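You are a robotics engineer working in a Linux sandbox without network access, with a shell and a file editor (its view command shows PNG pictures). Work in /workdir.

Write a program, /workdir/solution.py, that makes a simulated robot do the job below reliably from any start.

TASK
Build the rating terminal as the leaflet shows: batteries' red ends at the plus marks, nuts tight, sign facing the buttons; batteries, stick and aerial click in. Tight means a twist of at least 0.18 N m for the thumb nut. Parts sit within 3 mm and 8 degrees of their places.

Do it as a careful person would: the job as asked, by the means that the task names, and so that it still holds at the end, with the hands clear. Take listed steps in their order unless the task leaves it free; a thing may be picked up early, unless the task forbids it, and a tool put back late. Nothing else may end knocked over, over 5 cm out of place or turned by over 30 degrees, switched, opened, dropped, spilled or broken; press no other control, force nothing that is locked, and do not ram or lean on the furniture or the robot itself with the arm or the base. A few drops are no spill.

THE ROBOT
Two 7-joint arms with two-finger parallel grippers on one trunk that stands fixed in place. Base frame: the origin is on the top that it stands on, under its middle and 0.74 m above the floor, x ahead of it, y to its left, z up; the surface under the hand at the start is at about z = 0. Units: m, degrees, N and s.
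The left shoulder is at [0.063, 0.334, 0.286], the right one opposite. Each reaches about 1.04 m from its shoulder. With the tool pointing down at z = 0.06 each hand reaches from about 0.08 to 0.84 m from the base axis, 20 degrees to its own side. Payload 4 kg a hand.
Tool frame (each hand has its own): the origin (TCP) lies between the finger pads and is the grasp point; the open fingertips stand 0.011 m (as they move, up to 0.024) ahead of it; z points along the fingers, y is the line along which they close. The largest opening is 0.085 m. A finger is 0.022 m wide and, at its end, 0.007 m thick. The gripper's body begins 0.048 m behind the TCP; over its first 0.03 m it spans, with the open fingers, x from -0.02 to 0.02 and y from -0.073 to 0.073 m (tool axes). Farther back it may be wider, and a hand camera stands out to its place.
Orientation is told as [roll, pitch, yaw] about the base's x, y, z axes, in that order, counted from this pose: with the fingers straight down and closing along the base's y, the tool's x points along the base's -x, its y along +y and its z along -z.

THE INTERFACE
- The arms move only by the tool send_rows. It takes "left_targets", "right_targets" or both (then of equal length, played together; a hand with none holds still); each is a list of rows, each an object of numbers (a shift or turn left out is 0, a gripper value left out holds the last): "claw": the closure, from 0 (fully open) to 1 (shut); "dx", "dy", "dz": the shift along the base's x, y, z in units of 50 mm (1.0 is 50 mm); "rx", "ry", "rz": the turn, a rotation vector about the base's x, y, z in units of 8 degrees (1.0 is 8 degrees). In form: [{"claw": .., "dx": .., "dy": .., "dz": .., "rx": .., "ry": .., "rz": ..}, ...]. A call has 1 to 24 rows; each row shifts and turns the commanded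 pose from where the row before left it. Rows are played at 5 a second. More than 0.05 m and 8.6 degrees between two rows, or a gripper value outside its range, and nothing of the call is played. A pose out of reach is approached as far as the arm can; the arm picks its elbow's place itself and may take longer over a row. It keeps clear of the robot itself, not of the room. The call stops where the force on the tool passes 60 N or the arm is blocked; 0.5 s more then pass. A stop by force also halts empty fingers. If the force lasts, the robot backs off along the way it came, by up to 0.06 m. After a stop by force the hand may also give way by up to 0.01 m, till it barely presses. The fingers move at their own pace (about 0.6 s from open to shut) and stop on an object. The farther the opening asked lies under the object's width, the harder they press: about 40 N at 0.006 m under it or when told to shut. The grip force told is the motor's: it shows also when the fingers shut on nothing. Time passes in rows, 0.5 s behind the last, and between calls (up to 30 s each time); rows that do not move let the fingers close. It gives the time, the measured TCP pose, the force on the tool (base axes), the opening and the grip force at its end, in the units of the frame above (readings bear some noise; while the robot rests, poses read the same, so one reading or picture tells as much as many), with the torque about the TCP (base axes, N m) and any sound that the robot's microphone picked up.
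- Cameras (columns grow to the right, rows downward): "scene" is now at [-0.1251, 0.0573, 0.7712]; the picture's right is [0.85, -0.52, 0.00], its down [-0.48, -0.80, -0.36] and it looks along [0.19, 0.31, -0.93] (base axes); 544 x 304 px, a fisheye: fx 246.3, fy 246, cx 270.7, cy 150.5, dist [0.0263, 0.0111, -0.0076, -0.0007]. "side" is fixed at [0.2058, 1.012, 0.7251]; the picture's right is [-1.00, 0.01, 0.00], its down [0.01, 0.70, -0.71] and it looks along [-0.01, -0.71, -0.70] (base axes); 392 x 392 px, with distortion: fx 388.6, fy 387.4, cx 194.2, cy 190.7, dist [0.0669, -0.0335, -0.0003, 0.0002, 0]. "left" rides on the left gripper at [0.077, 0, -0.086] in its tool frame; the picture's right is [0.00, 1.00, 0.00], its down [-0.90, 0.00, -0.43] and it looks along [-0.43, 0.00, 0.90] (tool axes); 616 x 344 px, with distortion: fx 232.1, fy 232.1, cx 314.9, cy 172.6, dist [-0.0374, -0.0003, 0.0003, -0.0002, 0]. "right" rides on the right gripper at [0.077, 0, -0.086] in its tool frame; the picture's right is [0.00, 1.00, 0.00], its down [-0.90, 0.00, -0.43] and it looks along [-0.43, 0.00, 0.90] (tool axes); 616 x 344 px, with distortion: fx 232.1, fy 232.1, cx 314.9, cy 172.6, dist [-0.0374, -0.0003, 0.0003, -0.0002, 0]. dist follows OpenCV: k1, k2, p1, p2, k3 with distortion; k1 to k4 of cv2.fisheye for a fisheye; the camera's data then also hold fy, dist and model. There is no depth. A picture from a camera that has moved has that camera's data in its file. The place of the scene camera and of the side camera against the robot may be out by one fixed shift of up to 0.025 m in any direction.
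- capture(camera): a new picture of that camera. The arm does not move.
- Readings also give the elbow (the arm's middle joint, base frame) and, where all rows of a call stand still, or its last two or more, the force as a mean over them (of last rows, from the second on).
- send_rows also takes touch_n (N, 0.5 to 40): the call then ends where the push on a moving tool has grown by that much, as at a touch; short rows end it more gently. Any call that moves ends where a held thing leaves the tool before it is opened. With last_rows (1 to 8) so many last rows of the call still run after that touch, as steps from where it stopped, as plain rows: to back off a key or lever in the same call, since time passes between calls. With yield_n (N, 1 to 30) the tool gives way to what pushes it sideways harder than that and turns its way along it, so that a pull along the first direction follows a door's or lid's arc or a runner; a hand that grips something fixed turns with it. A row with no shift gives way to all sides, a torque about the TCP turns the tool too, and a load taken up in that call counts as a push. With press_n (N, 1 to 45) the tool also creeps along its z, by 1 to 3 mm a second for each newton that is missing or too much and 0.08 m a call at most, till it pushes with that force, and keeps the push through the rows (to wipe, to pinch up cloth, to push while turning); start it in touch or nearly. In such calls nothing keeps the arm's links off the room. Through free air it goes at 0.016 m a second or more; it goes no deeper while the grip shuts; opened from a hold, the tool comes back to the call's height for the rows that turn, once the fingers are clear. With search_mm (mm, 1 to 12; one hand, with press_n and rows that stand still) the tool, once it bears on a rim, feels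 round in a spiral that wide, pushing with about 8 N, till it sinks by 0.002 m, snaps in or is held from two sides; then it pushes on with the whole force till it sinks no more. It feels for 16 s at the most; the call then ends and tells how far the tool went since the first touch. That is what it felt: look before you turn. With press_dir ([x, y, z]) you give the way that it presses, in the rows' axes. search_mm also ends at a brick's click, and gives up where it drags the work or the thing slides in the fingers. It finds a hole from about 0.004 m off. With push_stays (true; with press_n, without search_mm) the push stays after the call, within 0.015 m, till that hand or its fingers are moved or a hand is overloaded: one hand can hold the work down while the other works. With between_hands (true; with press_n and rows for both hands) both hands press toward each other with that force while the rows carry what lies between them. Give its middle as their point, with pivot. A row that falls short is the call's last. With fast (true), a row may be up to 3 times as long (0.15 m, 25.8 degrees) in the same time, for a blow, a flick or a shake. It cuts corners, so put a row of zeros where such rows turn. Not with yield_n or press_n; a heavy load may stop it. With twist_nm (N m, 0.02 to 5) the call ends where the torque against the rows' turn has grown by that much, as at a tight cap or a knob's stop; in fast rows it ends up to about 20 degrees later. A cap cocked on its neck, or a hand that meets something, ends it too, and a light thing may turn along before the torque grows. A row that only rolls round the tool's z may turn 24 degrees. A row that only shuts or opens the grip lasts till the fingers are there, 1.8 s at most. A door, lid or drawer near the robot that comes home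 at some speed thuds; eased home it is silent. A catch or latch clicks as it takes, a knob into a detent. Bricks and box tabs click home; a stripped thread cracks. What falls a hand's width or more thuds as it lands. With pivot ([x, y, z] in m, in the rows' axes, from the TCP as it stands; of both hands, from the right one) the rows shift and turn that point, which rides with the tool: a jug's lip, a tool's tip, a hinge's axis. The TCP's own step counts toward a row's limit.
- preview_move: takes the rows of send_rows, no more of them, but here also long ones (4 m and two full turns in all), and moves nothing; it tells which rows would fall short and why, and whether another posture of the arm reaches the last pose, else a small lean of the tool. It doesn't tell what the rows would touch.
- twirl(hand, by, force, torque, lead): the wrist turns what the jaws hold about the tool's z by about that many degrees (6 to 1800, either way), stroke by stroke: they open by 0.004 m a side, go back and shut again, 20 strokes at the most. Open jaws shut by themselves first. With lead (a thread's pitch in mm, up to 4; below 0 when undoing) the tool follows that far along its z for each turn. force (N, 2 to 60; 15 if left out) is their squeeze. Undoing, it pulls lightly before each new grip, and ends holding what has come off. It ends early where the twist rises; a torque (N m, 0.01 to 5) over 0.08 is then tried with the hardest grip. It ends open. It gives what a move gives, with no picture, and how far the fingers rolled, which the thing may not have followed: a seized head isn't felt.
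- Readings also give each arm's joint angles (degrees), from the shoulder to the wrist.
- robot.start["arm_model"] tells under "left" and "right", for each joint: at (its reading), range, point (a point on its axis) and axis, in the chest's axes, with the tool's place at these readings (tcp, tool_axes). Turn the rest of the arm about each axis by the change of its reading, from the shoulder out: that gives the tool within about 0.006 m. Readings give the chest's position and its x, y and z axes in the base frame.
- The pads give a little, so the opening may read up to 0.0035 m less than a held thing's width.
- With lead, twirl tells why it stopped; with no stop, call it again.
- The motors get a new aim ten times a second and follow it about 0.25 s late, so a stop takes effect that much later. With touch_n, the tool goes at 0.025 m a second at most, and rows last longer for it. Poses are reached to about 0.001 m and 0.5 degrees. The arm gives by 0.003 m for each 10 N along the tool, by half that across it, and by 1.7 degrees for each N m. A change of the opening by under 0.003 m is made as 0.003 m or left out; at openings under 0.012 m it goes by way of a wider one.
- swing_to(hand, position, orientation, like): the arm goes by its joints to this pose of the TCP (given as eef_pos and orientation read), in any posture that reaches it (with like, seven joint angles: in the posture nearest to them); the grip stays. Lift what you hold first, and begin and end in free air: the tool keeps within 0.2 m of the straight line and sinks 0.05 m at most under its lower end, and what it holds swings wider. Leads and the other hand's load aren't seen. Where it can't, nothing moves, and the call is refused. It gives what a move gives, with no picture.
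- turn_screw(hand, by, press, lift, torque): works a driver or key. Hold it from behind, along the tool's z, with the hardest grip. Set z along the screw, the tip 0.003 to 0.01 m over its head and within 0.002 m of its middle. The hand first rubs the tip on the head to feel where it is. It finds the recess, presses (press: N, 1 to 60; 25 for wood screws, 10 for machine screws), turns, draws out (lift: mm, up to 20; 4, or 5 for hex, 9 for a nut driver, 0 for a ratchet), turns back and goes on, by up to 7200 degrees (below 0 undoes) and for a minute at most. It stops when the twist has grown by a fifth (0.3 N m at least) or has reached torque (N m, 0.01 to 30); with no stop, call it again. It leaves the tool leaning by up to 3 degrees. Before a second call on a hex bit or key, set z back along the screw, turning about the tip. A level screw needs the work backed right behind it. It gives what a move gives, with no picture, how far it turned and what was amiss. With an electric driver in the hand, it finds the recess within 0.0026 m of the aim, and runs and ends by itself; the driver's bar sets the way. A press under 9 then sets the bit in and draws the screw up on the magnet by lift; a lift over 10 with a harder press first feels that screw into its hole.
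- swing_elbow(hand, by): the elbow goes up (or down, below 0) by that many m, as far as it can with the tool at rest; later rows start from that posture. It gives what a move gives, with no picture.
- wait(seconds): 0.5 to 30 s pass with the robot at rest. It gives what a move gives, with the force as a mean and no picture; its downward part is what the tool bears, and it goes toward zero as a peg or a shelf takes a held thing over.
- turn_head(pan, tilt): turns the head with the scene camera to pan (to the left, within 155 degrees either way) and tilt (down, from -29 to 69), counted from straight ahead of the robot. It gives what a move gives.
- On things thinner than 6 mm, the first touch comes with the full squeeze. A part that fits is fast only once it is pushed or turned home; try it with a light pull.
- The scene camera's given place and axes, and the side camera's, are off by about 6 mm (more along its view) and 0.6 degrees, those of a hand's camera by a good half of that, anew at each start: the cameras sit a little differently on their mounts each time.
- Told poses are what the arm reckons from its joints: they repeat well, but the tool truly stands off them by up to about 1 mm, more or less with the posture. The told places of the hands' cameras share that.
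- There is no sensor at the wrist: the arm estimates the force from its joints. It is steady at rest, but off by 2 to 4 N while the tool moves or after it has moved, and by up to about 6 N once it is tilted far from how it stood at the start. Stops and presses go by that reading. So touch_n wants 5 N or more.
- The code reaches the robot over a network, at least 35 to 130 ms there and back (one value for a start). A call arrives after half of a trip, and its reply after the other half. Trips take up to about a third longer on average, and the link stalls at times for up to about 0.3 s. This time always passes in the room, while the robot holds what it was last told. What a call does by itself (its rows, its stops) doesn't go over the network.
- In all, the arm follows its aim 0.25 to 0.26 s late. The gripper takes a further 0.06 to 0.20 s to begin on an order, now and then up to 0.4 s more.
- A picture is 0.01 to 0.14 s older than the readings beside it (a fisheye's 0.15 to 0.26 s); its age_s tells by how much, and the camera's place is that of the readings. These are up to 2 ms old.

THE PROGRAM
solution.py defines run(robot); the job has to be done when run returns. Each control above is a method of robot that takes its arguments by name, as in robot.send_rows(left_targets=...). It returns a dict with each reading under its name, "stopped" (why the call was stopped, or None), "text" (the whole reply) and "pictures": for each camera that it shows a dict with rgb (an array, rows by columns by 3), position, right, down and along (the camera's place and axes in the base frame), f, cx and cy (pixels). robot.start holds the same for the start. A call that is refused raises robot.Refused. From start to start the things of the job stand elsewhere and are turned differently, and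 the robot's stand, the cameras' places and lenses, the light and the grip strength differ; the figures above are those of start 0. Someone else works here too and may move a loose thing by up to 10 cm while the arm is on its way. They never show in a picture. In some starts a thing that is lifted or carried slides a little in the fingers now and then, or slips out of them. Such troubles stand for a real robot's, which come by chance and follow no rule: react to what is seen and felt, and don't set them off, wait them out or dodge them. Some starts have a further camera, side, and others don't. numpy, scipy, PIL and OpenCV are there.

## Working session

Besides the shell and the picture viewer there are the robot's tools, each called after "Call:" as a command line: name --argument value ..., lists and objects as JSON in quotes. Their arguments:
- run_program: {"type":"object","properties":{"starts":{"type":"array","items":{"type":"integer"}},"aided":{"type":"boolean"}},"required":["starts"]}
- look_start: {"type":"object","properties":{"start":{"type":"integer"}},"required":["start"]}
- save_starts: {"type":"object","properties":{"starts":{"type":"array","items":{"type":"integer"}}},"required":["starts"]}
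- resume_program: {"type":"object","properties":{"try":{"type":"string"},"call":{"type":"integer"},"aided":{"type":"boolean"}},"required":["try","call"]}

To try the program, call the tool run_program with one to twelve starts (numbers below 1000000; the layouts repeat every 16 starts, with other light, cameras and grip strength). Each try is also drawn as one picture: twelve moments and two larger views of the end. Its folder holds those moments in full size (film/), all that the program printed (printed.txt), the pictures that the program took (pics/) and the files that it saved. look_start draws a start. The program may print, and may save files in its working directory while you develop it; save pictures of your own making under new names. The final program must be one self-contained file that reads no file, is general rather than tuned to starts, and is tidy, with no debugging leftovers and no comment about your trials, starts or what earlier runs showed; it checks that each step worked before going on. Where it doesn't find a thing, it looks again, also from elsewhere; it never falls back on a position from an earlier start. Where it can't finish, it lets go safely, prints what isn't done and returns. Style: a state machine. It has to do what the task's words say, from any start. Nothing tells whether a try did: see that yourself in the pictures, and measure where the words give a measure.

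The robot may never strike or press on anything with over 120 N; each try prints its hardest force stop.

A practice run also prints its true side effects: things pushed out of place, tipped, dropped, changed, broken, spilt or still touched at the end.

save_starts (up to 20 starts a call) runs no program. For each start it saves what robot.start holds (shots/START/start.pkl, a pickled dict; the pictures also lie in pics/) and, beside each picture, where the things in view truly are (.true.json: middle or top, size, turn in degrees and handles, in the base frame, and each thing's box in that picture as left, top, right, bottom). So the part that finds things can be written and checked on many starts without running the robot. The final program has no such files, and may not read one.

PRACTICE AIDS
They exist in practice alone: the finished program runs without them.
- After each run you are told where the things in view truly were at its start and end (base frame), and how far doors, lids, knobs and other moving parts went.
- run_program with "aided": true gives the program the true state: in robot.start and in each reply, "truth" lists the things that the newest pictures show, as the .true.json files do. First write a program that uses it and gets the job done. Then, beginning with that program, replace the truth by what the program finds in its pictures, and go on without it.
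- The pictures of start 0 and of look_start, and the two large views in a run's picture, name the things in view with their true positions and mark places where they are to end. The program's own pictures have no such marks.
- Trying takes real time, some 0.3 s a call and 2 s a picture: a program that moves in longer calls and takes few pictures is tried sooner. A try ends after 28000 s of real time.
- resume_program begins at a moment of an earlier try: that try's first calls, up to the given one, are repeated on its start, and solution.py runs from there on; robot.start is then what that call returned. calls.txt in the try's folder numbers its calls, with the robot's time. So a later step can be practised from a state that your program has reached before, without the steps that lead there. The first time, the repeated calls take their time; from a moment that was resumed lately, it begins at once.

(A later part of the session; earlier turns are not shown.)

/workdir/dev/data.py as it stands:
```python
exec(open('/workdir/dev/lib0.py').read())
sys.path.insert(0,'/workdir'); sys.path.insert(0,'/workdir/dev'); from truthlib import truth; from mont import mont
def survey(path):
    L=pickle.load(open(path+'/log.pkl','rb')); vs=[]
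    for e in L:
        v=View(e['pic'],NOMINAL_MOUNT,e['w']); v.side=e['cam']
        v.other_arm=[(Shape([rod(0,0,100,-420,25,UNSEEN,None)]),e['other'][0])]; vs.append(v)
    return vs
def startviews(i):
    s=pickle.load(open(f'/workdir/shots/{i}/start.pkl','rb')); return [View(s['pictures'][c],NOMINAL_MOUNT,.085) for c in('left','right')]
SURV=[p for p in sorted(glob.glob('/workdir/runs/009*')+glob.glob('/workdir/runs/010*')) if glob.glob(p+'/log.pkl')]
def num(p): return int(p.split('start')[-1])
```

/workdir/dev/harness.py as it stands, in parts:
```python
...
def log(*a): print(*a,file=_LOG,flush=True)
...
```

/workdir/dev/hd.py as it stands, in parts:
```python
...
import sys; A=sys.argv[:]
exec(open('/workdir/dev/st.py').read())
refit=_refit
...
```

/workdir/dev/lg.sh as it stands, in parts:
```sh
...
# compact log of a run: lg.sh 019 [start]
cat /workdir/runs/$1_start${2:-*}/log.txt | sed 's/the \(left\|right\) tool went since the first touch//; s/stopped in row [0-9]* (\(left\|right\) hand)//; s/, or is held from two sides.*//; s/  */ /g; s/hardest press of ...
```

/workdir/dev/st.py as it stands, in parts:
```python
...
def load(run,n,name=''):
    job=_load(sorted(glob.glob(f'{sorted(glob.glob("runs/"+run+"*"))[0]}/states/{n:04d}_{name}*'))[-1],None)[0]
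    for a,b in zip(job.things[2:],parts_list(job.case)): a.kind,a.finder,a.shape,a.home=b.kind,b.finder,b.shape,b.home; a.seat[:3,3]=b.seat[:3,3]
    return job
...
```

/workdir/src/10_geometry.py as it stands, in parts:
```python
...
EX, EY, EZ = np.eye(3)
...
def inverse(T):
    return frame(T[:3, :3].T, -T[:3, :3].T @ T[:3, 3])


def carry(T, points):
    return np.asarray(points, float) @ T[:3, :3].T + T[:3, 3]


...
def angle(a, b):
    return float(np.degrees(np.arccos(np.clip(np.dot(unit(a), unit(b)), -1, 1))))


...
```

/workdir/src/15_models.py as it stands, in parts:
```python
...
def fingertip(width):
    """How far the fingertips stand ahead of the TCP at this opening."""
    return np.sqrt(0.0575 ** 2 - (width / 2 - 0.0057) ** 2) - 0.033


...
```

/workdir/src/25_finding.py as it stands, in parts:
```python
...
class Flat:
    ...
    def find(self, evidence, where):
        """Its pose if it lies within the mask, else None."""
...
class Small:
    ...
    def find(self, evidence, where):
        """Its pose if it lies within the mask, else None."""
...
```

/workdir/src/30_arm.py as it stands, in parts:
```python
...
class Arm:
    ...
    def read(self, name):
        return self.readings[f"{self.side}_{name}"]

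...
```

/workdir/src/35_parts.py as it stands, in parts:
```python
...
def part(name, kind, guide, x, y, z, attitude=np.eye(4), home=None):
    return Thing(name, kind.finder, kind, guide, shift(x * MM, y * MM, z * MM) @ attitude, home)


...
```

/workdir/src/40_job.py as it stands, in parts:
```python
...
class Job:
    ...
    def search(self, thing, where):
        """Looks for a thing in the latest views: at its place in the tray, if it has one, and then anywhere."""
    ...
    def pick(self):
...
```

```bash
cd /workdir; sed -n 421,730p src/40_job.py
```

```text
        self.go(backed(grasp.tool, HOVER), [grasp.tool, goal @ hold.tool])
        self.see_case([self.look()], plate, self.bodies(plate))
        self.reach_for(plate.pose @ hold.tool, plate.name)
        arm.grip(0)
        arm.play([pose @ hold.tool for pose in between(plate.pose, goal, 5 * MM, 2)], touch_n=25)
        self.set_case(arm.pose @ inverse(plate.seat @ hold.tool))
        arm.grip(grasp.opening)
        arm.line(backed(arm.aim, HOVER), 0.02)
        self.see_case([self.look()] + self.view_from(plate.centre, 0.14, 0), plate, self.bodies(plate))
        return self.choose

    def seek(self):
        """Looks for a part that is missing: by turns around where it was and all over the table, then closely at any trace."""
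        thing = self.part
        thing.searches += 1
        if thing.last_seen is None or thing.searches % 2 == 0 or thing.tries % 5 == 4:
            self.look_everywhere(0.05)
            tray = self.search(self.tray, self.table)
            self.tray.pose = self.tray.pose if tray is None else tray
        elif thing.searches == 1:
            self.look_over(thing.last_seen * (1, 1, 0), 0.22)
        else:
            self.look_over((thing.last_seen + np.random.uniform(-0.06, 0.06, 3)) * (1, 1, 0), 0.14)
        thing.pose = self.search(thing, self.table)
        if thing.pose is None and self.views and isinstance(thing.finder, Small):
            traces = list(thing.finder.spots(Evidence(self.views, self.bodies()), self.table))
            if traces:
                self.look_over(traces[(thing.searches - 1) // 2 % len(traces)], 0.12)
                thing.pose = self.search(thing, self.table)
        if thing.pose is None:
            raise Setback(f"the {thing.name} was not found")
        thing.searches = 0
        return self.approach

    def approach(self):
        """Looks at the part from beside and from above its grasp, until the grasp holds good."""
        thing = self.part
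        if thing is self.sign and thing.tries:
            self.look_closely(thing)
            self.refind()
        self.move = self.plan()
        for _ in range(3):
            grasp, centre = self.move.pick, thing.centre
            self.use(self.move.arm)
            self.arm.grip(max(grasp.opening, 0.04))
            asides = [backed(grasp.tool, 0.1) @ shift(x, side * y, 0) for x, y in ((0, 0.08), (-0.03, 0.05)) for side in SIDES]
            self.views = [self.look() for poses in ([asides[::2], asides[1::2]] if thing.tries else [asides]) if self.go_to_any(poses)]
            self.go(backed(grasp.tool, HOVER))
            self.views.append(self.look())
            self.refind()
            for other in self.parts if thing.tries else ():
                if not (other is thing or other.fitted or other.pose is None) and length(other.centre - centre) < 0.1:
                    self.relocate(other)
            self.move = self.plan()
            if length(thing.centre - centre) < 0.02 and self.move.arm is self.arm:
                break
        if self.on_seat(thing) and angle(thing.pose[:3, 2], self.seat(thing)[:3, 2]) < 12:
            if thing.kind.clicks and not isinstance(self.failed, Stuck):
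                return self.push_home
            if not (thing.kind.clicks or thing.kind.screws) and self.checked(thing):
                return self.accept(thing)
        return self.pick

    def pick(self):
        thing, grasp = self.part, self.move.pick
        self.use(self.move.arm)
        arm = self.arm
        arm.grip(grasp.opening)
        self.reach_for(grasp.tool, thing.name)
        if lies_flat(thing.shape, thing.pose):
            arm.skim(self.move.hold.width + 4 * MM)
        if thing.kind.screws and self.on_seat(thing):
            self.unscrew()
        arm.grip(0)
        if arm.width > self.move.hold.width + 1.6 * MM:
            arm.grip(arm.width + 6 * MM)
            raise Setback(f"the fingers did not take the {thing.name} squarely")
        self.held = inverse(self.move.hold.tool)
        self.see_held(self.look(), slack((2.5, 0.4, 0.5), (1, 1, 2)))
        arm.line(moved(arm.aim, 0.02 * EZ), 7 * MM)
        arm.line(moved(arm.aim, 0.03 * EZ))
        return self.bring

    def unscrew(self):
        for _ in range(5):
            self.arm.twirl(-900, THREAD_PITCH, 0.7)
            if self.holding():
                return
        raise Setback("the thumb nut does not come off")

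    def bring(self):
        """Carries the part to just above its seat, or above a resting place."""
        view = self.look()
        self.see_held(view, ASKEW)
        self.part.pose = view.tool @ self.held
        self.move = self.plan()
        self.goal = self.move.goal
        self.go(self.placing(self.part.kind.depth + 0.025), [self.placing(0)])
        return self.align if np.allclose(self.goal, self.seat(self.part)) else self.set_down

    def set_down(self):
        self.part.tries += 1
        self.see_held(self.look(), ASKEW)
        self.arm.line(self.placing(0.03))
        if self.arm.feel(self.placing(-0.02), 2 * MM, 6):
            self.arm.press(5, 2)
        self.arm.grip(self.arm.width + 0.8 * MM)  # fingers that open at once would kick it over
        self.let_go(self.move.place.opening)
        return self.choose

    def align(self):
        """Lines the part up with its seat, both seen in the same picture."""
        thing = self.part
        for height in (9 * MM, 3 * MM, 3 * MM):
            view = self.look()
            self.see_held(view, ASKEW, close=height < 5 * MM)
            if self.misfits >= 3:
                raise Setback(f"the {thing.name} sits badly in the hand")
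            others = self.bodies(thing, thing.guide) + [(thing.shape, view.tool @ self.held)]
            self.goal = self.see_case([view], thing.guide, others) @ thing.seat
            pose = self.placing(thing.kind.depth + height)
            aside = length((pose - self.arm.aim)[:2, 3])
            self.arm.line(moved(pose, max(0, self.arm.aim[2, 3] - pose[2, 3]) * EZ))
            if self.arm.aim[2, 3] > pose[2, 3] + 0.1 * MM and self.arm.feel(pose, 4 * MM, 9):
                self.misfits += 1
                self.held = inverse(self.arm.pose) @ moved(self.arm.pose @ self.held, (thing.kind.depth - self.short()) * EZ)
                raise Setback(f"the {thing.name} hangs lower than it seemed")
            if height < 5 * MM and aside < MM:
                break
        return self.insert

    def insert(self):
        """Lowers the part into its seat, feeling for the way in where it bears on the rim."""
        arm, thing, kind = self.arm, self.part, self.part.kind
        arm.clicked = False
        arm.feel(self.placing(-4 * MM), 1.5 * MM, 6)
        self.check_hold()
        if self.short() > kind.entered - 1.5 * MM:
            arm.press(7, 3)
        rim = self.short()
        if (rim > kind.entered or (kind.clicks and self.misfits)) and kind is not BATTERY_KIND:
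            arm.press(10, 3, search_mm=3.5)
        if kind.clicks:
            arm.press_to_click()
        arm.ease()
        highest = np.clip(rim - 3 * MM, kind.entered, kind.entered + 3 * MM)
        click_due = kind.clicks and not self.move.hold.frail and self.misfits < 2
        if not arm.clicked and (click_due or not (2.5 if kind.screws else -5) * MM < self.short() < highest):
            self.misfits += 1
            if kind.screws:
                arm.play(between(arm.aim, moved(arm.aim @ turn(EZ, -45), 0.3 * MM * EZ)))  # in case it has caught the thread
            raise Setback(f"the {thing.name} did not go in")
        return self.tighten if kind.screws else self.release

    def push_home(self):
        """Presses a part that stands in its seat the rest of the way, with the shut fingertips on its top."""
        thing, arm = self.part, self.arm
        seated = np.r_[thing.centre[:2], carry(self.seat(thing), thing.shape.corners)[:, 2].max() + fingertip(0)]
        if not self.go_to_any([pointing(seated + 0.04 * EZ, yaw) for yaw in range(0, 360, 30)]):
            raise NoWay(f"the top of the {thing.name} is out of reach")
        arm.grip(0)
        arm.clicked = False
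        touched = arm.feel(moved(arm.aim, -0.044 * EZ), 2 * MM, 6)
        if touched:
            arm.press_to_click()
        down = touched and abs(arm.pose[2, 3] - seated[2]) < 1.5 * MM
        arm.line(moved(arm.aim, HOVER * EZ), 0.02)
        if not (arm.clicked or down):
            raise Stuck(f"the {thing.name} does not click in")
        return self.accept(thing)

    def tighten(self):
        """Runs the nut down its stud, and turns it on until it bears the twist."""
        arm, nut, width = self.arm, self.part, self.move.hold.width
        nut.pose, self.held = arm.pose @ self.held, None
        arm.grip(width + 9 * MM)
        height = self.goal[2, 3] + (THREAD_TURNS * THREAD_PITCH - 3) * MM + fingertip(width)
        arm.line(pointing((*nut.centre[:2], height), heading(arm.pose)[0]))
        turns = 0
        for _ in range(6):
            rolled, stopped = arm.twirl(360 * np.clip(THREAD_TURNS + 0.3 - turns, 0.6, 2.5), THREAD_PITCH, 1.4 * TIGHT)
            turns += rolled / 360
            if stopped:
                break
        if not stopped or turns < THREAD_TURNS - 2 or not any(arm.wrench(5) > 1.7 * TIGHT for _ in range(8)):
            raise Setback("the thumb nut did not get tight")
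        self.accept(nut)
        arm.untangle(arm.parking)
        return self.choose

    def let_go(self, opening):
        self.part.pose, self.held = self.arm.pose @ self.held, None
        self.arm.grip(opening)
        self.arm.line(backed(self.arm.aim, HOVER), 0.02)

    def release(self):
        """Lets go, and looks whether the part sits in its place."""
        thing = self.part
        self.let_go(self.move.place.opening)
        if thing.kind.clicks:
            return self.accept(thing) if self.arm.clicked else self.approach
        self.views = [self.look()]
        if not self.checked(thing):
            raise Setback(f"the {thing.name} is not in its place")
        return self.accept(thing)

    def inspect(self):
        """Looks from the front whether the parts that only rest in their seats are still there."""
        self.look_over(carry(self.case.pose, (0, -0.06, 0.03)), 0.17)
        for thing in self.unfastened():
            thing.inspected = True
            if not self.checked(thing):
                self.failed = Setback(f"the {thing.name} is not in its place")
                thing.tries += 1
                thing.lose()
        return self.choose

    # ---- the states: setbacks and the end

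    def recover(self):
        """Gets the hand clear after a setback, and takes the work up again."""
        arm, thing = self.arm, self.part
        arm.ease()
        if self.held is not None:
            arm.take(self.robot.wait(seconds=1))
            if not self.holding():
                thing.pose, thing.last_seen, self.held = None, arm.pose[:3, 3], None
                arm.grip(arm.width + 8 * MM)
        if arm.pose[2, 3] < 0.16:
            arm.play(between(arm.aim, backed(arm.aim, 0.04), 0.01))
        if isinstance(self.failed, NoWay):
            with contextlib.suppress(self.robot.Refused):
                arm.untangle(arm.parking)
        if thing is None:
            return self.survey
        if self.held is None and thing.pose is not None and isinstance(self.failed, (NoGrasp, NoWay)):
            return self.examine
        if isinstance(self.failed, Astray) or self.misfits == 2 or (self.held is None and thing.tries % 3 == 0):
            return self.find_case
        return self.choose if self.held is None else self.bring

    def examine(self):
        """Looks closely at how a part lies that there was no getting at, and whether a grasp can take it after all."""
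        self.look_closely(self.part)
        self.refind()
        with contextlib.suppress(NoGrasp):
            self.plan()
            return self.choose
        return self.draw_out

    def draw_out(self):
        """Draws a part that is hemmed in out into the open, with the shut fingertips pressed on its top."""
        thing = self.part
        self.left.barred, self.right.barred = [], []
        for arm, tool, step in ways_out(thing.shape, thing.pose, self.arms, self.bodies(thing), thing.tries):
            self.use(arm)
            self.go(backed(tool, HOVER), [tool, moved(tool, step)])
            arm.grip(0)
            if arm.feel(moved(tool, -8 * MM * EZ), 3 * MM, 6):
                arm.play(between(arm.aim, moved(arm.aim, step), 4 * MM), press_n=7, press_dir=[0, 0, -1])
            arm.line(backed(arm.aim, HOVER))
            break
        thing.lose()
        return self.find_case

    def find_case(self):
        """Looks whether the case is still where it was or has been shifted; by its face plate once that is on."""
        self.look_over(self.case.centre, 0.22)
        guide, before = self.plate if self.plate.fitted else self.case, self.case.pose
        loose = [(thing.shape, thing.pose) for thing in self.things
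                 if thing.pose is not None and not thing.fitted and thing not in (self.case, self.part)]
        best, now = 0.5, None
        for spot in [before, *guide.finder.spots(Evidence(self.views, self.furniture + loose), self.table)] if self.views else []:
            if best < 0.75:
                self.set_case(spot @ turn(EZ, 180 * (apart(spot, before)[1] > 90)))
                pose, quality = refit(self.views, guide.shape, guide.pose, self.bodies(guide), CASE_FINDER.leeway)
                if quality > best:
                    best, now = quality, pose
        self.set_case(before if now is None else now)
        if now is None and isinstance(self.failed, Astray):
            raise Astray("the case was not found")
        return self.choose if self.held is None else self.bring

    def finish(self):
        """Puts down what is still held, takes the hands clear and tells what is not done."""
        with contextlib.suppress(Setback, self.robot.Refused):
            if self.held is not None:
                self.arm.feel(moved(self.arm.aim, -self.arm.aim[2, 3] * EZ), 5 * MM, 6)
                self.let_go(self.arm.width + 8 * MM)
            for arm in (self.arm, self.arm.other):
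                self.park(arm)
        undone = [thing.name for thing in self.parts if not thing.fitted]
        print(f"Not done: {', '.join(undone)} ({self.failed})." if undone else "The terminal is built.")

    def step(self, state):
        try:
            return state()
        except (Setback, self.robot.Refused) as setback:
            self.failed, thing = setback, self.part or self.case
            thing.tries += 1
            return self.recover if thing.tries <= PATIENCE else self.finish


def run(robot):
    job = Job(robot)
    state = job.rise
    while state is not None:
        state = job.step(state)
```

```bash
cd /workdir; cat dev/harness.py; ls runs/046_start90 runs/046_start90/states | head -70
```

```text
# ======================= dev harness (not part of the final program)
import pickle, sys, types, io, os, glob, time
_G=globals(); _m=types.ModuleType('sol'); _m.__dict__.update(_G); sys.modules['sol']=_m
for _v in list(_G.values()):
    if isinstance(_v,type) and _v.__module__==__name__: _v.__module__='sol'
np.set_printoptions(precision=2,suppress=True,linewidth=200)
_LOG=open('log.txt','w')
_ELB=open('elbow.txt','w')
def log(*a): print(*a,file=_LOG,flush=True)
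def _consts():
    c={}
    for k,v in _G.items():
        if isinstance(v,(Shape,Flat,Small,Kind)) or k in ("stick_plug","sign_print"): c[k]=v
    return c
class _Spy:
    def __init__(s,r): s._r=r; s.start=r.start; s.Refused=r.Refused; s.n=0; s.t=r.start['time']; s.last=None; s.j={}; s.bad=0; s.truth=r.start.get('truth')
    def __getattr__(s,name):
        def f(**k):
            s.n+=1
            try: r=getattr(s._r,name)(**k)
            except s.Refused as e: log('   REFUSED',name,e); raise
            s.t=r.get('time',s.t)
            s.j={a:r.get(a+'_joint angles',s.j.get(a)) for a in('left','right')}
            if name not in('capture','preview_move'): print(s.n,name,*[(a[0],r[a+'_elbow'],s.j[a]) for a in ('left','right')],file=_ELB,flush=True)
            if r.get('truth'): s.truth=r['truth']
            if name=='capture': s.last=s.n; return r
            extra=[l for l in r['text'].split('\n') if l and not l.startswith(('stops so far','left joints','right joints','left_','right_','chest','head','time','truth','every row'))]
            extra=[l.split(';')[0].replace('the force on the tool changed by as much as was asked','TOUCH') if 'as was asked' in l else l for l in extra]
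            opt={a:b for a,b in k.items() if not a.endswith('targets') and a!='press_dir'}
            h=k.get('hand') or ('left' if 'left_targets' in k else 'right')
            rows=k.get(h+'_targets',[]); claw=rows and 'claw' in rows[-1]
            if name=='preview_move':
                s.bad+=bool(extra)
                if extra and s.bad%10==1: log(f'   #{s.n} preview({s.bad})',str(extra)[str(extra).find('('):][:90],s.j.get(h))
            elif name=='swing_to' and not extra: log(f'   #{s.n} swing {h[0]}',np.round(k['like']),np.round(np.array(s.j[h])-k['like']),np.round((np.array(r[h+'_eef_pos'])-k['position'])*1e3,1))
            elif name=='twirl': log(f'   #{s.n} twirl',round(k['by']),'z',r[h+'_eef_pos'][2],*extra,s.j[h])
            elif _STATE=='tighten' and not extra: print(round(r[h+'_torque'][2],2),end=' ',file=_LOG)
            elif extra or (opt and _STATE!='pick') or (claw and rows[-1]['claw']>.99) or VERBOSE:
                log(f'   #{s.n} {s.t} {h[0]} {name if name!="send_rows" else len(rows)}',opt,'z',round(r[h+'_eef_pos'][2]*1e3,1),'F',r[h+'_wrist_force'],*([np.array(r[h+'_eef_pos'][:2])*1e3,'M',r[h+'_torque']] if VERBOSE else []),'w',r[h+'_grip_width'],r[h+'_grasp_force'],*extra,*([r[h+'_joint angles']] if VERBOSE else []))
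            return r
        return f
def _save(job,state):
    if state.__name__ not in SAVE: return
    ids={id(v):k for k,v in _consts().items()}; ids[id(job.robot)]='ROBOT'
    class P(pickle.Pickler):
        def persistent_id(s,o): return ids.get(id(o))
    os.makedirs('states',exist_ok=True)
    tones={id(v):v.__dict__.pop('tones',None) for v in job.views}
    for v in job.views: v.rgb=v.rgb.astype(np.uint8)
    P(open(f'states/{job.robot.n:04d}_{state.__name__}.pkl','wb')).dump((job,state.__name__,job.robot.n))
    for v in job.views:
        v.rgb=v.rgb.astype(np.float32)
        if tones[id(v)] is not None: v.tones=tones[id(v)]
def _load(path,robot):
    c=dict(_consts(),ROBOT=robot)
    class U(pickle.Unpickler):
        def persistent_load(s,k): return c[k]
        def find_class(s,m,n): n={'Printed':'Marked'}.get(n,n); return Exception if n=='Refused' else _G[n] if n in _G and m=='sol' else super().find_class(m,n)
    job,name,n=U(open(path,'rb')).load()
    for v in job.views: v.rgb=v.rgb.astype(np.float32); v.__dict__.setdefault('in_the_way',v.__dict__.get('other_arm'))
    job.left.other,job.right.other=job.right,job.left; job.set_parking(); [a.__dict__.setdefault("barred",[]) for a in job.arms]; [t.__dict__.setdefault('searches',0) for t in job.things]
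    return job,name,n
SAVE=('drag_case','draw_out','survey','calibrate','find_parts','choose','pick','align','insert','tighten','release','finish','inspect','recover','push_home')
_fit=fit; _refit=refit; _SPY=None; _STATE=''
def refit(views,shape,T,others,leeway,about=None):
    T2,q=_refit(views,shape,T,others,leeway,about)
    A=about if about is not None else frame(None,carry(T,shape.middle)); d=to_twist(inverse(A)@T2@inverse(T)@A)
    if _SPY and not sys._getframe(1).f_code.co_name=="confirm": log(f'     fit#{_SPY.last} {"held" if about is not None else "seat" if leeway is SETTLED else "guide"} q={q:.2f} d',np.round(d[:3]*1e3,1),np.round(np.degrees(d[3:]),1))
    return T2,q
_travel=Arm.travel
def _tr(s,goal,bodies,load=np.zeros((0,4)),onward=()):
    try: _travel(s,goal,bodies,load,onward)
    except NoWay as e:
        if _SPY and 'no way' in str(e):
            ws=list(itertools.islice(s.ways(s.aim,goal,np.concatenate([hand_balls(round(s.width,3)),load]),bodies),13))
            if getattr(s,'_nw',None)!=_SPY.n: log('     noway',s.side,len(ws),'ways',s.aim[:3,3],round(heading(s.aim)[0]),'->',goal[:3,3],round(heading(goal)[0]),np.array(s.postures([s.aim,goal])).T.ravel(),np.round(s.read('joint angles')))
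            s._nw=_SPY.n; os.makedirs('states',exist_ok=True); pickle.dump((s.side,s.aim,goal,[T for _,T in bodies],load,list(onward),dict(s.readings,pictures=0)),open(f'states/{_SPY.n:04d}_noway.pk','wb'))
        raise
Arm.travel=_tr
def _truth(job,t):
    if t is None or t.pose is None: return ''
    c=carry(t.pose,t.shape.middle); s=f'{c*1e3} tip{angle(t.pose[:3,2],EZ):.0f}'
    tr=job.robot.truth
    if tr:
        x=min(tr,key=lambda x:length(c-x['centre'])); s+=f' | {x["name"]} {np.round((x["centre"]-c)*1e3,1)} t{x["tilt"]}'
    return s
def run(robot):
    global _SPY,_STATE
    _SPY=spy=_Spy(robot)
    if RESUME and robot.start['time']>0:
        job,name,spy.n=_load(RESUME,spy); state=getattr(job,name); job.left.readings.update({k:v for k,v in robot.start.items() if k!='pictures'})
        fresh=parts_list(job.case)
        for k,v in Job(spy).__dict__.items(): job.__dict__.setdefault(k,v)
        for t in job.things: t.__dict__.setdefault('last_seen',None)
        if job.arm is None: job.arm=job.right
        for a,b in zip(job.things[2:],fresh):
            a.kind,a.finder,a.shape,a.home=b.kind,b.finder,b.shape,b.home; a.seat[:3,3]=b.seat[:3,3]
    else:
        job=Job(spy); state=job.rise
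    _JOB[:]=[job]
    while state is not None:
        _STATE=state.__name__; _save(job,state); t0=time.process_time()
        if STOP(job,state): break
        if _STATE not in('choose','bring','align'): log(f'[{spy.n} t={spy.t}] {_STATE}',job.part.name if job.part and _STATE in('approach','seek') else '',_truth(job,job.part) if _STATE in('pick',) else '',f'short {job.short()*1e3:.1f}' if _STATE in('insert','release','tighten') and job.held is not None else '')
        if _STATE=='pick': m=job.move; log('     move',m.arm.side,'seat' if np.allclose(m.goal,job.seat(job.part)) else f'STAGE {m.goal[:3,3]*1e3}',f'cost {m.cost:.1f} tilt {angle(m.pick.tool[:3,2],-EZ):.0f},{angle(m.place.tool[:3,2],-EZ):.0f} open {m.pick.opening*1e3:.0f},{m.place.opening*1e3:.0f}',np.array(m.arm.postures([m.place.tool])).ravel())
        c0=job.case.pose
        f0=job.failed; state=job.step(state)
        if job.failed is not f0 and job.failed: log('  !! SETBACK',job.failed)
        if _STATE=='drag_case': log('     drag',job.arm.side,(job.case.pose-c0)[:2,3]*1e3,round(wrap(yaw_of(job.case.pose)-yaw_of(c0)),1),'room',round(job.spare_room(c0),3),round(job.spare_room(job.case.pose),3))
        if _STATE=='find_parts':
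            for t in job.things: log('    ',t.name,_truth(job,t))
        if _STATE=='calibrate':
            for a in job.arms: d=to_twist(inverse(NOMINAL_MOUNT)@a.mount); log('    ',a.side,d[:3]*1e3,np.degrees(d[3:]),a.offset*1e3)
        if time.process_time()-t0>4: log(f'     cpu {time.process_time()-t0:.0f}')
    print('fitted',sum(t.fitted for t in job.parts),'time',spy.t)
ONLY=(); _JOB=[]; _bring=Job.bring; _release=Job.release; _tighten=Job.tighten; _p2c=Arm.press_to_click; _choose=Job.choose
def _left(job): return job.part is not None and getattr(job.part,'dropped',0)<DROP(job)
def bring(job):
    t=job.part; arm=job.arm
    if _left(job) and getattr(t,'armed',True):
        t.dropped=getattr(t,'dropped',0)+1; t.armed=False; t.t0=job.robot.n; job.misfits=0
        rng=np.random.default_rng(int(abs(job.case.pose[0,3])*1e7)+job.parts.index(t)*10+t.dropped)
        t.__dict__.setdefault('origin',t.centre); u=np.clip(rng.uniform(-.25,1.25),0,1); c=t.origin*(1-u)+carry(job.seat(t),t.shape.middle)*u
        now=carry(arm.pose@job.held,t.shape.middle); goal=moved(arm.aim,(c-now)*(1,1,0)+rng.normal(size=3)*(.006,.006,0)+(0,0,rng.uniform(-.02,.0)))
        with contextlib.suppress(Setback): job.go(moved(goal,(0,0,max(0,.062-carry(goal@job.held,t.shape.corners)[:,2].min())*(u>.5))))
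        log('  ** DROP',t.name,arm.pose[:3,3]*1e3)
        arm.grip(arm.width+.012); job.robot.wait(seconds=.5); arm.grip(0); raise Setback('forced drop')
    return _bring(job)
def _again(job):
    t=job.part; log(f'  ** CYCLE ok {t.name} tries {t.tries} calls {job.robot.n-getattr(t,"t0",0)}')
    if not _left(job) or job.arm.clicked: return None
    job.arm.line(moved(job.arm.aim,.05*EZ),.01); t.tries=0; t.armed=True; return job.bring
def release(job): return (getattr(job.part,'dropped',0) and _again(job)) or _release(job)
def tighten(job): return (getattr(job.part,'dropped',0) and _again(job)) or _tighten(job)
def _p(arm):
    if not (_JOB and _STATE=='insert' and _left(_JOB[0])): _p2c(arm)
def choose(job):
    if ONLY: job.parts=[t for t in job.parts if t.name in ONLY]
    t=next((t for t in job.parts if not t.fitted),None)
    if t is not None and getattr(t,'dropped',0) and t.tries>PATIENCE-2 and job.held is None:
        log('  ** CYCLE FAILED',t.name); t.fitted=t.inspected=True
    return _choose(job)
Job.bring,Job.release,Job.tighten,Job.choose,Arm.press_to_click=bring,release,tighten,choose,_p
_lg=Job.let_go
def _tt(job,tag):
    x=min(job.robot.truth or [{'centre':0}],key=lambda x:length(carry(job.goal,job.part.shape.middle)-x['centre']))
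    if 'name' in x: log('     ~',tag,x['name'],np.round((x['centre']-carry(job.goal,job.part.shape.middle))*1e3,1),'t',x['tilt'],'goal',job.goal[:3,3]*1e3,round(angle(job.goal[:3,2],EZ)),'w',job.arm.width)
def let_go(job,opening):
    if _STATE!='set_down' or job.robot.truth is None: return _lg(job,opening)
    job.look(); _tt(job,'loose'); job.part.pose,job.held=job.arm.pose@job.held,None
    job.arm.grip(opening); job.arm.line(backed(job.arm.aim,HOVER),0.02); job.look(); _tt(job,'up')
Job.let_go=let_go
runs/046_start90:
calls.txt
elbow.txt
film
film.png
log.txt
pics
printed.txt
solution.py
states

runs/046_start90/states:
0002_survey.pkl
0041_calibrate.pkl
0083_choose.pkl
0083_find_parts.pkl
0090_pick.pkl
0102_align.pkl
0108_insert.pkl
0110_release.pkl
0112_choose.pkl
0122_pick.pkl
0135_align.pkl
0141_insert.pkl
0147_release.pkl
0149_choose.pkl
0156_pick.pkl
0163_recover.pkl
0167_choose.pkl
0180_pick.pkl
0187_recover.pkl
0190_choose.pkl
0221_pick.pkl
0228_recover.pkl
0237_choose.pkl
0250_pick.pkl
0257_recover.pkl
0260_choose.pkl
0304_recover.pkl
0305_choose.pkl
0318_pick.pkl
0326_recover.pkl
0331_recover.pkl
0333_choose.pkl
0339_choose.pkl
0339_recover.pkl
0407_pick.pkl
0417_recover.pkl
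0427_choose.pkl
0497_pick.pkl
0504_recover.pkl
0507_choose.pkl
0531_recover.pkl
0532_choose.pkl
0548_recover.pkl
0556_choose.pkl
0563_pick.pkl
0570_recover.pkl
0573_choose.pkl
0611_pick.pkl
0618_recover.pkl
0621_choose.pkl
0679_recover.pkl
0687_choose.pkl
0701_recover.pkl
0708_choose.pkl
0727_recover.pkl
0728_choose.pkl
0735_recover.pkl
0741_choose.pkl
```

```bash
cd /workdir; cat > /tmp/a.py <<'E'
exec(open('/workdir/dev/st.py').read())
import re
def desc(job):
    m=job.move; t=job.part
    idx=[i for i,h in enumerate(t.kind.holds) if np.allclose(h.tool,m.hold.tool)]
    tool=m.pick.tool
    rel=inverse(tool)@t.pose
    c=carry(rel,t.shape.middle)*1e3
    return f"hold {idx} w {m.hold.width*1e3:.1f} cost {m.hold.cost:.1f}/{m.cost:.1f} tcp z {tool[2,3]*1e3:.1f} tilt {angle(tool[:3,2],-EZ):.0f} part in tool {np.round(c,1)} tip {fingertip(m.hold.width)*1e3:.1f} at {np.round(t.centre*1e3)}"
for run in sorted(glob.glob('runs/046_*'))+sorted(glob.glob('runs/044_*'))+sorted(glob.glob('runs/043_*')):
    L=open(run+'/log.txt').read().split('\n')
    for i,l in enumerate(L):
        if 'move' in l and re.search(r'open (55|61|5[0-9]|6[0-9]),',l):
            n=int(re.match(r'\[(\d+)',L[i-1]).group(1))
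            try: job=load(run[5:],n,'pick')
            except Exception as e: print(run,n,'ERR',e); continue
            if job.part.name!='battery': continue
            nxt=[x for x in L[i+1:i+8] if 'SETBACK' in x or ' w ' in x][:2]
            print(run[5:],n,desc(job),'|',[x[x.find(' w '):][:14] if ' w ' in x else x[13:50] for x in nxt])
E
python /tmp/a.py; grep -n "def fingertip" -A6 src/*.py; grep -n "^BATTERY " -A4 src/15*; grep -n "def hand_balls" -A25 src/*.py
```

```text
046_start100 133 hold [36] w 49.0 cost 6.0/7.7 tcp z 44.3 tilt 1 part in tool [-10.2  -0.   25.9] tip 21.3 at [232.  56.  18.] | [' w 0.0 35.1', 'the battery is not in the hand']
046_start89 144 hold [33] w 49.0 cost 6.0/7.9 tcp z 43.9 tilt 0 part in tool [10.2  0.  25.9] tip 21.3 at [263. -41.  18.] | [' w 0.0 27.1', 'the battery is not in the hand']
046_start89 173 hold [45] w 49.0 cost 6.0/7.7 tcp z 44.0 tilt 1 part in tool [-10.2   0.   25.9] tip 21.3 at [264. -42.  18.] | [' w 0.0 26.6', 'the battery is not in the hand']
046_start90 156 hold [45] w 49.0 cost 6.0/7.3 tcp z 29.7 tilt 15 part in tool [-10.2   0.   25.9] tip 21.3 at [ 68. -45.   7.] | [' w 0.0112 1.1 ', 'the battery is not in the hand']
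046_start90 180 hold [45] w 49.0 cost 6.0/8.3 tcp z 29.5 tilt 15 part in tool [-10.2  -0.   25.9] tip 21.3 at [ 66. -22.   7.] | [' w 0.0 29.6', 'the battery is not in the hand']
046_start90 221 hold [45] w 49.0 cost 6.0/9.0 tcp z 29.8 tilt 15 part in tool [-10.2   0.   25.9] tip 21.3 at [ 53. -39.   7.] | [' w 0.0 29.1', 'the battery is not in the hand']
046_start90 250 hold [45] w 49.0 cost 6.0/10.7 tcp z 29.4 tilt 15 part in tool [-10.2  -0.   25.9] tip 21.3 at [ 49. -26.   7.] | [' w 0.0 28.4 st', 'the battery is not in the hand']
046_start90 318 hold [75] w 49.0 cost 6.6/11.5 tcp z 25.1 tilt 30 part in tool [-7.   0.  24.8] tip 21.3 at [ 46. -21.   7.] | [' w 0.0489 38.7', 'the right arm fell short']
046_start90 407 hold [62] w 49.0 cost 6.2/15.0 tcp z 28.8 tilt 30 part in tool [-2.3 -0.  26.3] tip 21.3 at [ 53. -19.   7.] | [' w 0.0 28.7', 'the battery is not in the hand']
046_start90 497 hold [62] w 49.0 cost 6.2/11.3 tcp z 28.8 tilt 30 part in tool [-2.3 -0.  26.3] tip 21.3 at [ 50. -18.   7.] | [' w 0.0 28.6', 'the battery is not in the hand']
046_start90 563 hold [62] w 49.0 cost 6.2/15.1 tcp z 24.0 tilt 45 part in tool [-2.3 -0.  26.3] tip 21.3 at [ 46. -26.   7.] | [' w 0.0 31.7', 'the battery is not in the hand']
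046_start90 611 hold [63] w 49.0 cost 7.0/18.1 tcp z 24.9 tilt 45 part in tool [-4.1 -0.  29.4] tip 21.3 at [ 43. -32.   7.] | [' w 0.0 28.5', 'the battery is not in the hand']
046_start90 754 hold [63] w 49.0 cost 7.0/14.0 tcp z 25.0 tilt 45 part in tool [-4.1 -0.  29.4] tip 21.3 at [ 46. -36.   7.] | [' w 0.0 29.4', 'the battery is not in the hand']
046_start90 814 hold [63] w 49.0 cost 7.0/15.3 tcp z 24.9 tilt 45 part in tool [-4.1 -0.  29.4] tip 21.3 at [ 43. -33.   7.] | [' w 0.0 28.4', 'the battery is not in the hand']
046_start92 164 hold [45] w 49.0 cost 6.0/6.9 tcp z 33.2 tilt 1 part in tool [-10.2   0.   25.9] tip 21.3 at [425. 102.   7.] | [' w 0.0 32.2', 'the battery is not in the hand']
046_start92 190 hold [45] w 49.0 cost 6.0/7.4 tcp z 31.2 tilt 11 part in tool [-10.2   0.   25.9] tip 21.3 at [413. 123.   8.] | [' w 0.0 31.8', 'the battery is not in the hand']
046_start92 216 hold [45] w 49.0 cost 6.0/7.6 tcp z 29.4 tilt 15 part in tool [-10.2  -0.   25.9] tip 21.3 at [407.  98.   7.] | [' w 0.0 34.1', 'the battery is not in the hand']
046_start92 260 hold [45] w 49.0 cost 6.0/8.4 tcp z 29.5 tilt 15 part in tool [-10.2   0.   25.9] tip 21.3 at [406.  95.   7.] | [' w 0.0 34.2', 'the battery is not in the hand']
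046_start92 322 hold [39] w 49.0 cost 5.6/10.2 tcp z 28.5 tilt 30 part in tool [ 0.  -0.  24.8] tip 21.3 at [406. 116.   7.] | [' w 0.0489 43.0', ' w 0.0489 44.1']
044_start81 135 hold [66] w 49.0 cost 6.6/9.6 tcp z 36.3 tilt 15 part in tool [ 7.   0.  24.8] tip 21.3 at [303. 305.  14.] | [' w 0.0486 44.0']
044_start81 200 hold [30] w 49.0 cost 5.6/6.4 tcp z 31.3 tilt 15 part in tool [-0.   0.  24.8] tip 21.3 at [465.  58.   7.] | [' w 0.0 34.1', 'the battery is not in the hand']
044_start86 553 hold [75] w 49.0 cost 6.6/14.0 tcp z 40.0 tilt 15 part in tool [-7.   0.  24.8] tip 21.3 at [248. 123.  14.] | [' w 0.0017 25.6', 'the battery is not in the hand']
044_start86 639 hold [30] w 49.0 cost 5.6/20.9 tcp z 38.1 tilt 0 part in tool [-0.   0.  24.8] tip 21.3 at [253. 111.  13.] | [' w 0.0609 0.1 ', 'the fingers met something on the way ']
044_start86 655 hold [57] w 49.0 cost 6.6/26.0 tcp z 39.4 tilt 30 part in tool [ 7.  -0.  24.8] tip 21.3 at [254. 109.  14.] | [' w 0.0 24.9', 'the battery is not in the hand']
044_start86 684 hold [75] w 49.0 cost 6.6/16.7 tcp z 39.2 tilt 30 part in tool [-7.   0.  24.8] tip 21.3 at [257. 110.  14.] | [' w 0.0 21.0', 'the battery is not in the hand']
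044_start86 780 hold [75] w 49.0 cost 6.6/18.1 tcp z 39.5 tilt 22 part in tool [-7.   0.  24.8] tip 21.3 at [253. 130.  14.] | [' w 0.0547 0.1 ', 'the fingers met something on the way ']
044_start86 800 hold [66] w 49.0 cost 6.6/26.1 tcp z 38.7 tilt 22 part in tool [ 7.   0.  24.8] tip 21.3 at [252. 129.  13.] | [' w 0.0551 0.2 ', 'the fingers met something on the way ']
044_start86 823 hold [66] w 49.0 cost 6.6/22.4 tcp z 39.5 tilt 15 part in tool [ 7.   0.  24.8] tip 21.3 at [250. 129.  14.] | [' w 0.0558 0.9 ', 'the fingers met something on the way ']
043_start74 182 hold [39] w 49.0 cost 5.6/8.3 tcp z 30.9 tilt 15 part in tool [-0.   0.  24.8] tip 21.3 at [ 70. -44.   7.] | [' w 0.0488 51.7', ' w 0.0488 51.1']
043_start76 97 hold [57] w 49.0 cost 6.6/8.3 tcp z 30.0 tilt 7 part in tool [ 7.  -0.  24.8] tip 21.3 at [253. -90.   4.] | [' w 0.0486 46.5']
043_start76 136 hold [39] w 49.0 cost 5.6/5.8 tcp z 30.3 tilt 7 part in tool [ 0.   0.  24.8] tip 21.3 at [441. -22.   6.] | [' w 0.0 37.1', 'the battery is not in the hand']
043_start76 199 hold [39] w 49.0 cost 5.6/8.0 tcp z 31.4 tilt 1 part in tool [ 0.  -0.  24.8] tip 21.3 at [425. 103.   7.] | [' w 0.0 37.1', 'the battery is not in the hand']
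043_start76 227 hold [39] w 49.0 cost 5.6/8.8 tcp z 30.1 tilt 15 part in tool [ 0.   0.  24.8] tip 21.3 at [421. 125.   6.] | [' w 0.0486 46.7', ' w 0.0486 46.5']
src/15_models.py:92:def fingertip(width):
src/15_models.py-93-    """How far the fingertips stand ahead of the TCP at this opening."""
src/15_models.py-94-    return np.sqrt(0.0575 ** 2 - (width / 2 - 0.0057) ** 2) - 0.033
src/15_models.py-95-
src/15_models.py-96-
src/15_models.py-97-def finger_shape(width, matched=False):
src/15_models.py-98-    """The fingers as their own camera sees them: to match with a picture, or to hide what is behind."""
71:BATTERY = Shape([rod(0, 0, 7, -24.5, 9, BLACK, "all"), rod(0, 0, 7, 9, 24.5, PAINTS["red"], "all")])
72-NUT = Shape([rod(0, 0, 12.8, -2.2, 7, BLACK, "all", 3.2), rod(0, 0, 7, -7, -2.2, BLACK, "all", 3.2)])
73-STICK = Shape([box(0, 0, 12, 4.5, 0, 9, (165, 165, 170)), box(0, 0, 17.4, 8.6, 9, 41.7, PAINTS["purple"], "all")])
74-HELD_STICK = Shape([STICK.solids[0], box(0, 0, 16.6, 7.8, 9.4, 41.3, PAINTS["purple"], "all")])  # its round edges show from close by
75-AERIAL = Shape([rod(0, 0, 6.3, 0, 28, BLACK, "all"), cone(0, 0, 6.3, 3.9, 28, 79, BLACK)])
src/15_models.py:116:def hand_balls(width):
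src/15_models.py-117-    """The gripper, its camera and the wrist as balls (x, y, z, radius) in the tool's frame."""
src/15_models.py-118-    y, tip = width / 2 / MM, fingertip(width) / MM
src/15_models.py-119-    half = [(x, y + dy, tip, 0) for x in (-11, -5.5, 0, 5.5, 11) for dy in (0, 3.7, 7.4)]
src/15_models.py-120-    half += [(x, y + 3.7, tip - z, 3.7) for x in (-7.5, -2.5, 2.5, 7.5) for z in range(4, 39, 5)]
src/15_models.py-121-    half += [(x, y + 7.3 + max(0, z - 14) * 0.3, tip - z, 6) for x in (-3, 3) for z in range(13, 45, 6)]
src/15_models.py-122-    half += [(x, y + dy, tip - 50, 9) for x in (-7, 7) for dy in (9, 23)]
src/15_models.py-123-    half += [(x, (y + 23) * (1 - t) + (55 + y / 5) * t, (tip - 50) * (1 - t) - 85 * t, 10) for x in (-9, 9) for t in (0.33, 0.67, 1)]
src/15_models.py-124-    half += [(x, y / 2 + 12, tip / 2 - 52, 12) for x in (-8, 8)] + [(62, 25, -160, 24), (0, 10, -102, 38)]
src/15_models.py-125-    rest = [(80, 0, -97, 22), (55, 0, -118, 16), (-48, 0, -110, 22), (0, 0, -140, 42)] + [(0, 0, -z, 48) for z in (185, 230, 275, 320)]
src/15_models.py-126-    half = np.array(half, float)
src/15_models.py-127-    return np.concatenate([half, half * (1, -1, 1, 1), np.array(rest, float)]) * MM
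```

```bash
cd /workdir; awk '/^\[1[0-9][0-9] |^\[2[0-2][0-9] /{p=1} /^\[2[3-9][0-9] /{exit} p' runs/046_start89/log.txt | cut -c1-170 | head -60; echo ------; awk '/^\[1[0-9][0-9] /{p=1} /^\[1[89][0-9] /{exit} p' runs/046_start100/log.txt | cut -c1-170 | head -40
```

```text
[105 t=179.1] recover   
   #106 180.7 r wait {'seconds': 1} z 111.3 F [1.4, -0.6, 1.9] w 0.0 28.5
[108 t=183.1] seek battery  
[114 t=190.6] approach battery  
   #118 swing l [-35.  10.  32.  93.  -5.  79.   8.] [-1.  0. -1. -0. -0.  0. -0.] [ 0.4 -0.1 -0.4]
   #119 swing l [-24.  11.  45.  93.  -8.  79.  11.] [-1.  0. -0. -0. -0.  0.  0.] [ 0.1  0.  -0.2]
   #130 swing l [ 32.  38. -25.  99.  -1.  52. 111.] [ 1. -0.  2. -0. -1.  0.  2.] [-0.4  0.6  0.4]
   #131 swing l [ 25.  41. -36.  98.   8.  52. 102.] [-0.  0.  0. -0. -0.  0.  0.] [ 0.  -0.2 -0. ]
     cpu 32
[144 t=245.8] pick  [262.85 -41.14  17.98] tip90 
     move right seat cost 7.9 tilt 0,0 open 61,55 [  0.54  46.77 107.54   0.  ]
   #150 274.5 r 1 {} z 49.4 F [0.5, -1.1, 10.4] w 0.0 27.1
  !! SETBACK the battery is not in the hand
[151 t=274.5] recover   
   #152 276.3 r 1 {} z 49.5 F [0.7, 0.0, -0.4] w 0.0 30.0 stopped in row 1 (right hand): the held thing left the tool; the commanded pose is now the measured one
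   #153 277.9 r wait {'seconds': 1} z 49.5 F [0.4, -0.8, 4.7] w 0.0 29.3
[155 t=280.9] seek battery  
   #156 swing r [ 71.  26.  19. 123. -15.  33. -58.] [ 1.  0.  1. -0. -1.  0.  1.] [0.8 0.1 0.3]
   #157 swing r [ 63.  26.   9. 123.  -7.  32. -67.] [ 0. -0.  0. -0. -0.  0.  0.] [ 0.4  0.3 -0.2]
[163 t=288.8] approach battery  
     cpu 19
[173 t=299.7] pick  [263.72 -42.37  18.09] tip89 
     move right seat cost 7.7 tilt 1,0 open 61,55 [  0.54  46.77 -72.46   0.  ]
   #179 322.5 r 1 {} z 49.4 F [0.0, -0.5, 11.9] w 0.0 26.6
  !! SETBACK the battery is not in the hand
[180 t=322.5] recover   
   #182 325.1 r wait {'seconds': 1} z 49.5 F [-0.2, 0.3, 5.7] w 0.0 26.9
[184 t=327.9] find_case   
     fit#191 guide q=0.79 d [-0.1  0.2  0. ] [ 0.  -0.  -0.1]
[191 t=335.8] seek battery  
[197 t=344.1] approach battery  
   #201 swing l [-33.  10.  35.  93.  -6.  79.   8.] [-2. -0. -3. -0.  1. -0. -1.] [ 0.6 -0.1 -0.3]
   #202 swing l [-19.  12.  53.  93.  -9.  80.  13.] [-1. -0. -2. -0.  0.  0. -0.] [0.1 0.3 0.3]
   #203 swing l [ -7.  16.  71.  94. -15.  81.  20.] [-2. -1. -3. -0.  1.  0. -1.] [0.1 0.4 0.1]
   #207 swing l [  68.   28.   -4.  104.    2.   48. -145.] [ 0.  0.  0. -0. -1.  1.  1.] [-0.1  0.1  0.1]
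     cpu 11
[213 t=365.2] pick  [255.79 -62.96  17.88] tip91 
     move left seat cost 5.9 tilt 6,0 open 20,26 [  0.26   9.95 -54.89   0.  ]
   #219 382.0 l 1 {} z 39.3 F [1.4, 1.6, 0.4] w 0.014 37.2
     fit#220 held q=0.71 d [-0.2  0.1 -0. ] [-0.   0.7 -0. ]
     fit#223 held q=0.90 d [ 0.  -0.1 -0. ] [ 0.  -0.  -0.1]
   #224 swing l [  74.   32.   10.  109.   -1.   37. -138.] [-1. -0. -2. -0.  2.  0. -1.] [ 0.2  0.  -0.2]
   #225 swing l [  81.   33.   20.  109.  -10.   37. -129.] [-1. -0. -1. -0.  1.  0. -1.] [ 0.3  0.  -0.4]
     fit#229 held q=0.74 d [-0.1  0.3 -0.3] [-0.1 -3.3 -0.9]
     fit#229 guide q=0.73 d [-0.1 -0.2 -0.1] [ 0.  0. -0.]
   #231 396.3 l 5 {'touch_n': 9} z 56.0 F [0.1, 1.3, 1.9] w 0.014 37.5
     fit#232 guide q=0.77 d [-0.1  0.3 -0. ] [0. 0. 0.]
   #234 398.3 l 2 {'touch_n': 9} z 50.8 F [1.3, -0.1, 0.0] w 0.014 36.6
------
[101 t=169.2] pick  [277.13  50.8   18.93] tip89 
     move right seat cost 1.9 tilt 14,15 open 26,26 [ 0.64 46.71 30.9   8.83]
   #107 176.4 r 1 {} z 42.5 F [-0.6, 1.8, 1.2] w 0.0 34.3
  !! SETBACK the battery is not in the hand
[108 t=176.4] recover   
   #109 178.1 r wait {'seconds': 1} z 42.5 F [-0.5, 1.9, 1.3] w 0.0 33.9
[111 t=180.6] seek battery  
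   #115 swing r [ 59.  24.   0.  93.  -0.  63. -41.] [-0.  0. -1. -0.  0.  0. -0.] [-0.  0. -0.]
   #116 swing r [ 68.  24.  13.  93.  -6.  64. -35.] [-2. -0. -3. -0.  1.  0. -2.] [-0.  0. -0.]
[119 t=187.8] approach battery  
   #123 swing l [-39.   9.  27.  93.  -4.  79.   7.] [-2. -0. -3. -0.  0.  0. -1.] [ 0.2 -0.9 -0.4]
   #124 swing l [-28.  10.  41.  93.  -7.  79.  10.] [-1.  0. -1. -0.  0.  0. -0.] [ 0.1  0.2 -0.2]
     cpu 13
[133 t=205.2] pick  [232.45  56.29  18.44] tip91 
     move left seat cost 7.7 tilt 1,0 open 61,55 [ 0.3  16.91  0.91  0.  ]
   #139 222.5 l 1 {} z 49.4 F [-3.0, 2.3, 11.7] w 0.0 35.1
  !! SETBACK the battery is not in the hand
[140 t=222.5] recover   
   #142 224.9 r wait {'seconds': 1} z 330.5 F [-0.5, 1.9, -0.5] w 0.0081 0.1
[144 t=228.1] seek battery  
   #145 swing l [ 52.  24. -10. 126.  12.  30.  26.] [-1. -0. -2.  0.  1.  0. -2.] [ 0.2  0.2 -0.1]
   #146 swing l [ 60.  24.  -0. 126.   3.  29.  35.] [-1. -0. -2.  0.  1. -0. -1.] [ 0.3  0.3 -0.4]
[152 t=234.9] approach battery  
   #163 swing l [ 44.  30.  -4. 114. -10.  48. -32.] [-0. -0. -0.  0.  0. -0.  0.] [-0.1 -0.1  0.2]
   #164 swing l [ 33.  32. -19. 114.  -0.  47. -42.] [ 1. -0.  1. -0. -1.  1.  1.] [0.2 0.2 0.6]
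   #165 swing l [ 25.  34. -30. 114.   8.  47. -51.] [-1.  0. -1. -0.  0.  0. -0.] [-0.3  0.4 -0.2]
   #172 swing r [ 78.  35.   3.  93.  18.  52. -94.] [ 1. -0.  1. -0. -0.  0.  0.] [0.1 0.1 0.5]
   #182 swing l [-31.  10.  36.  93.  -6.  79.   9.] [-3. -0. -4. -0.  1.  0. -0.] [ 0.5 -0.  -0.6]
   #183 swing l [-18.  12.  55.  93. -10.  80.  14.] [-2. -0. -2. -0.  0.  0. -0.] [ 0.1 -0.  -0.3]
     cpu 33
```

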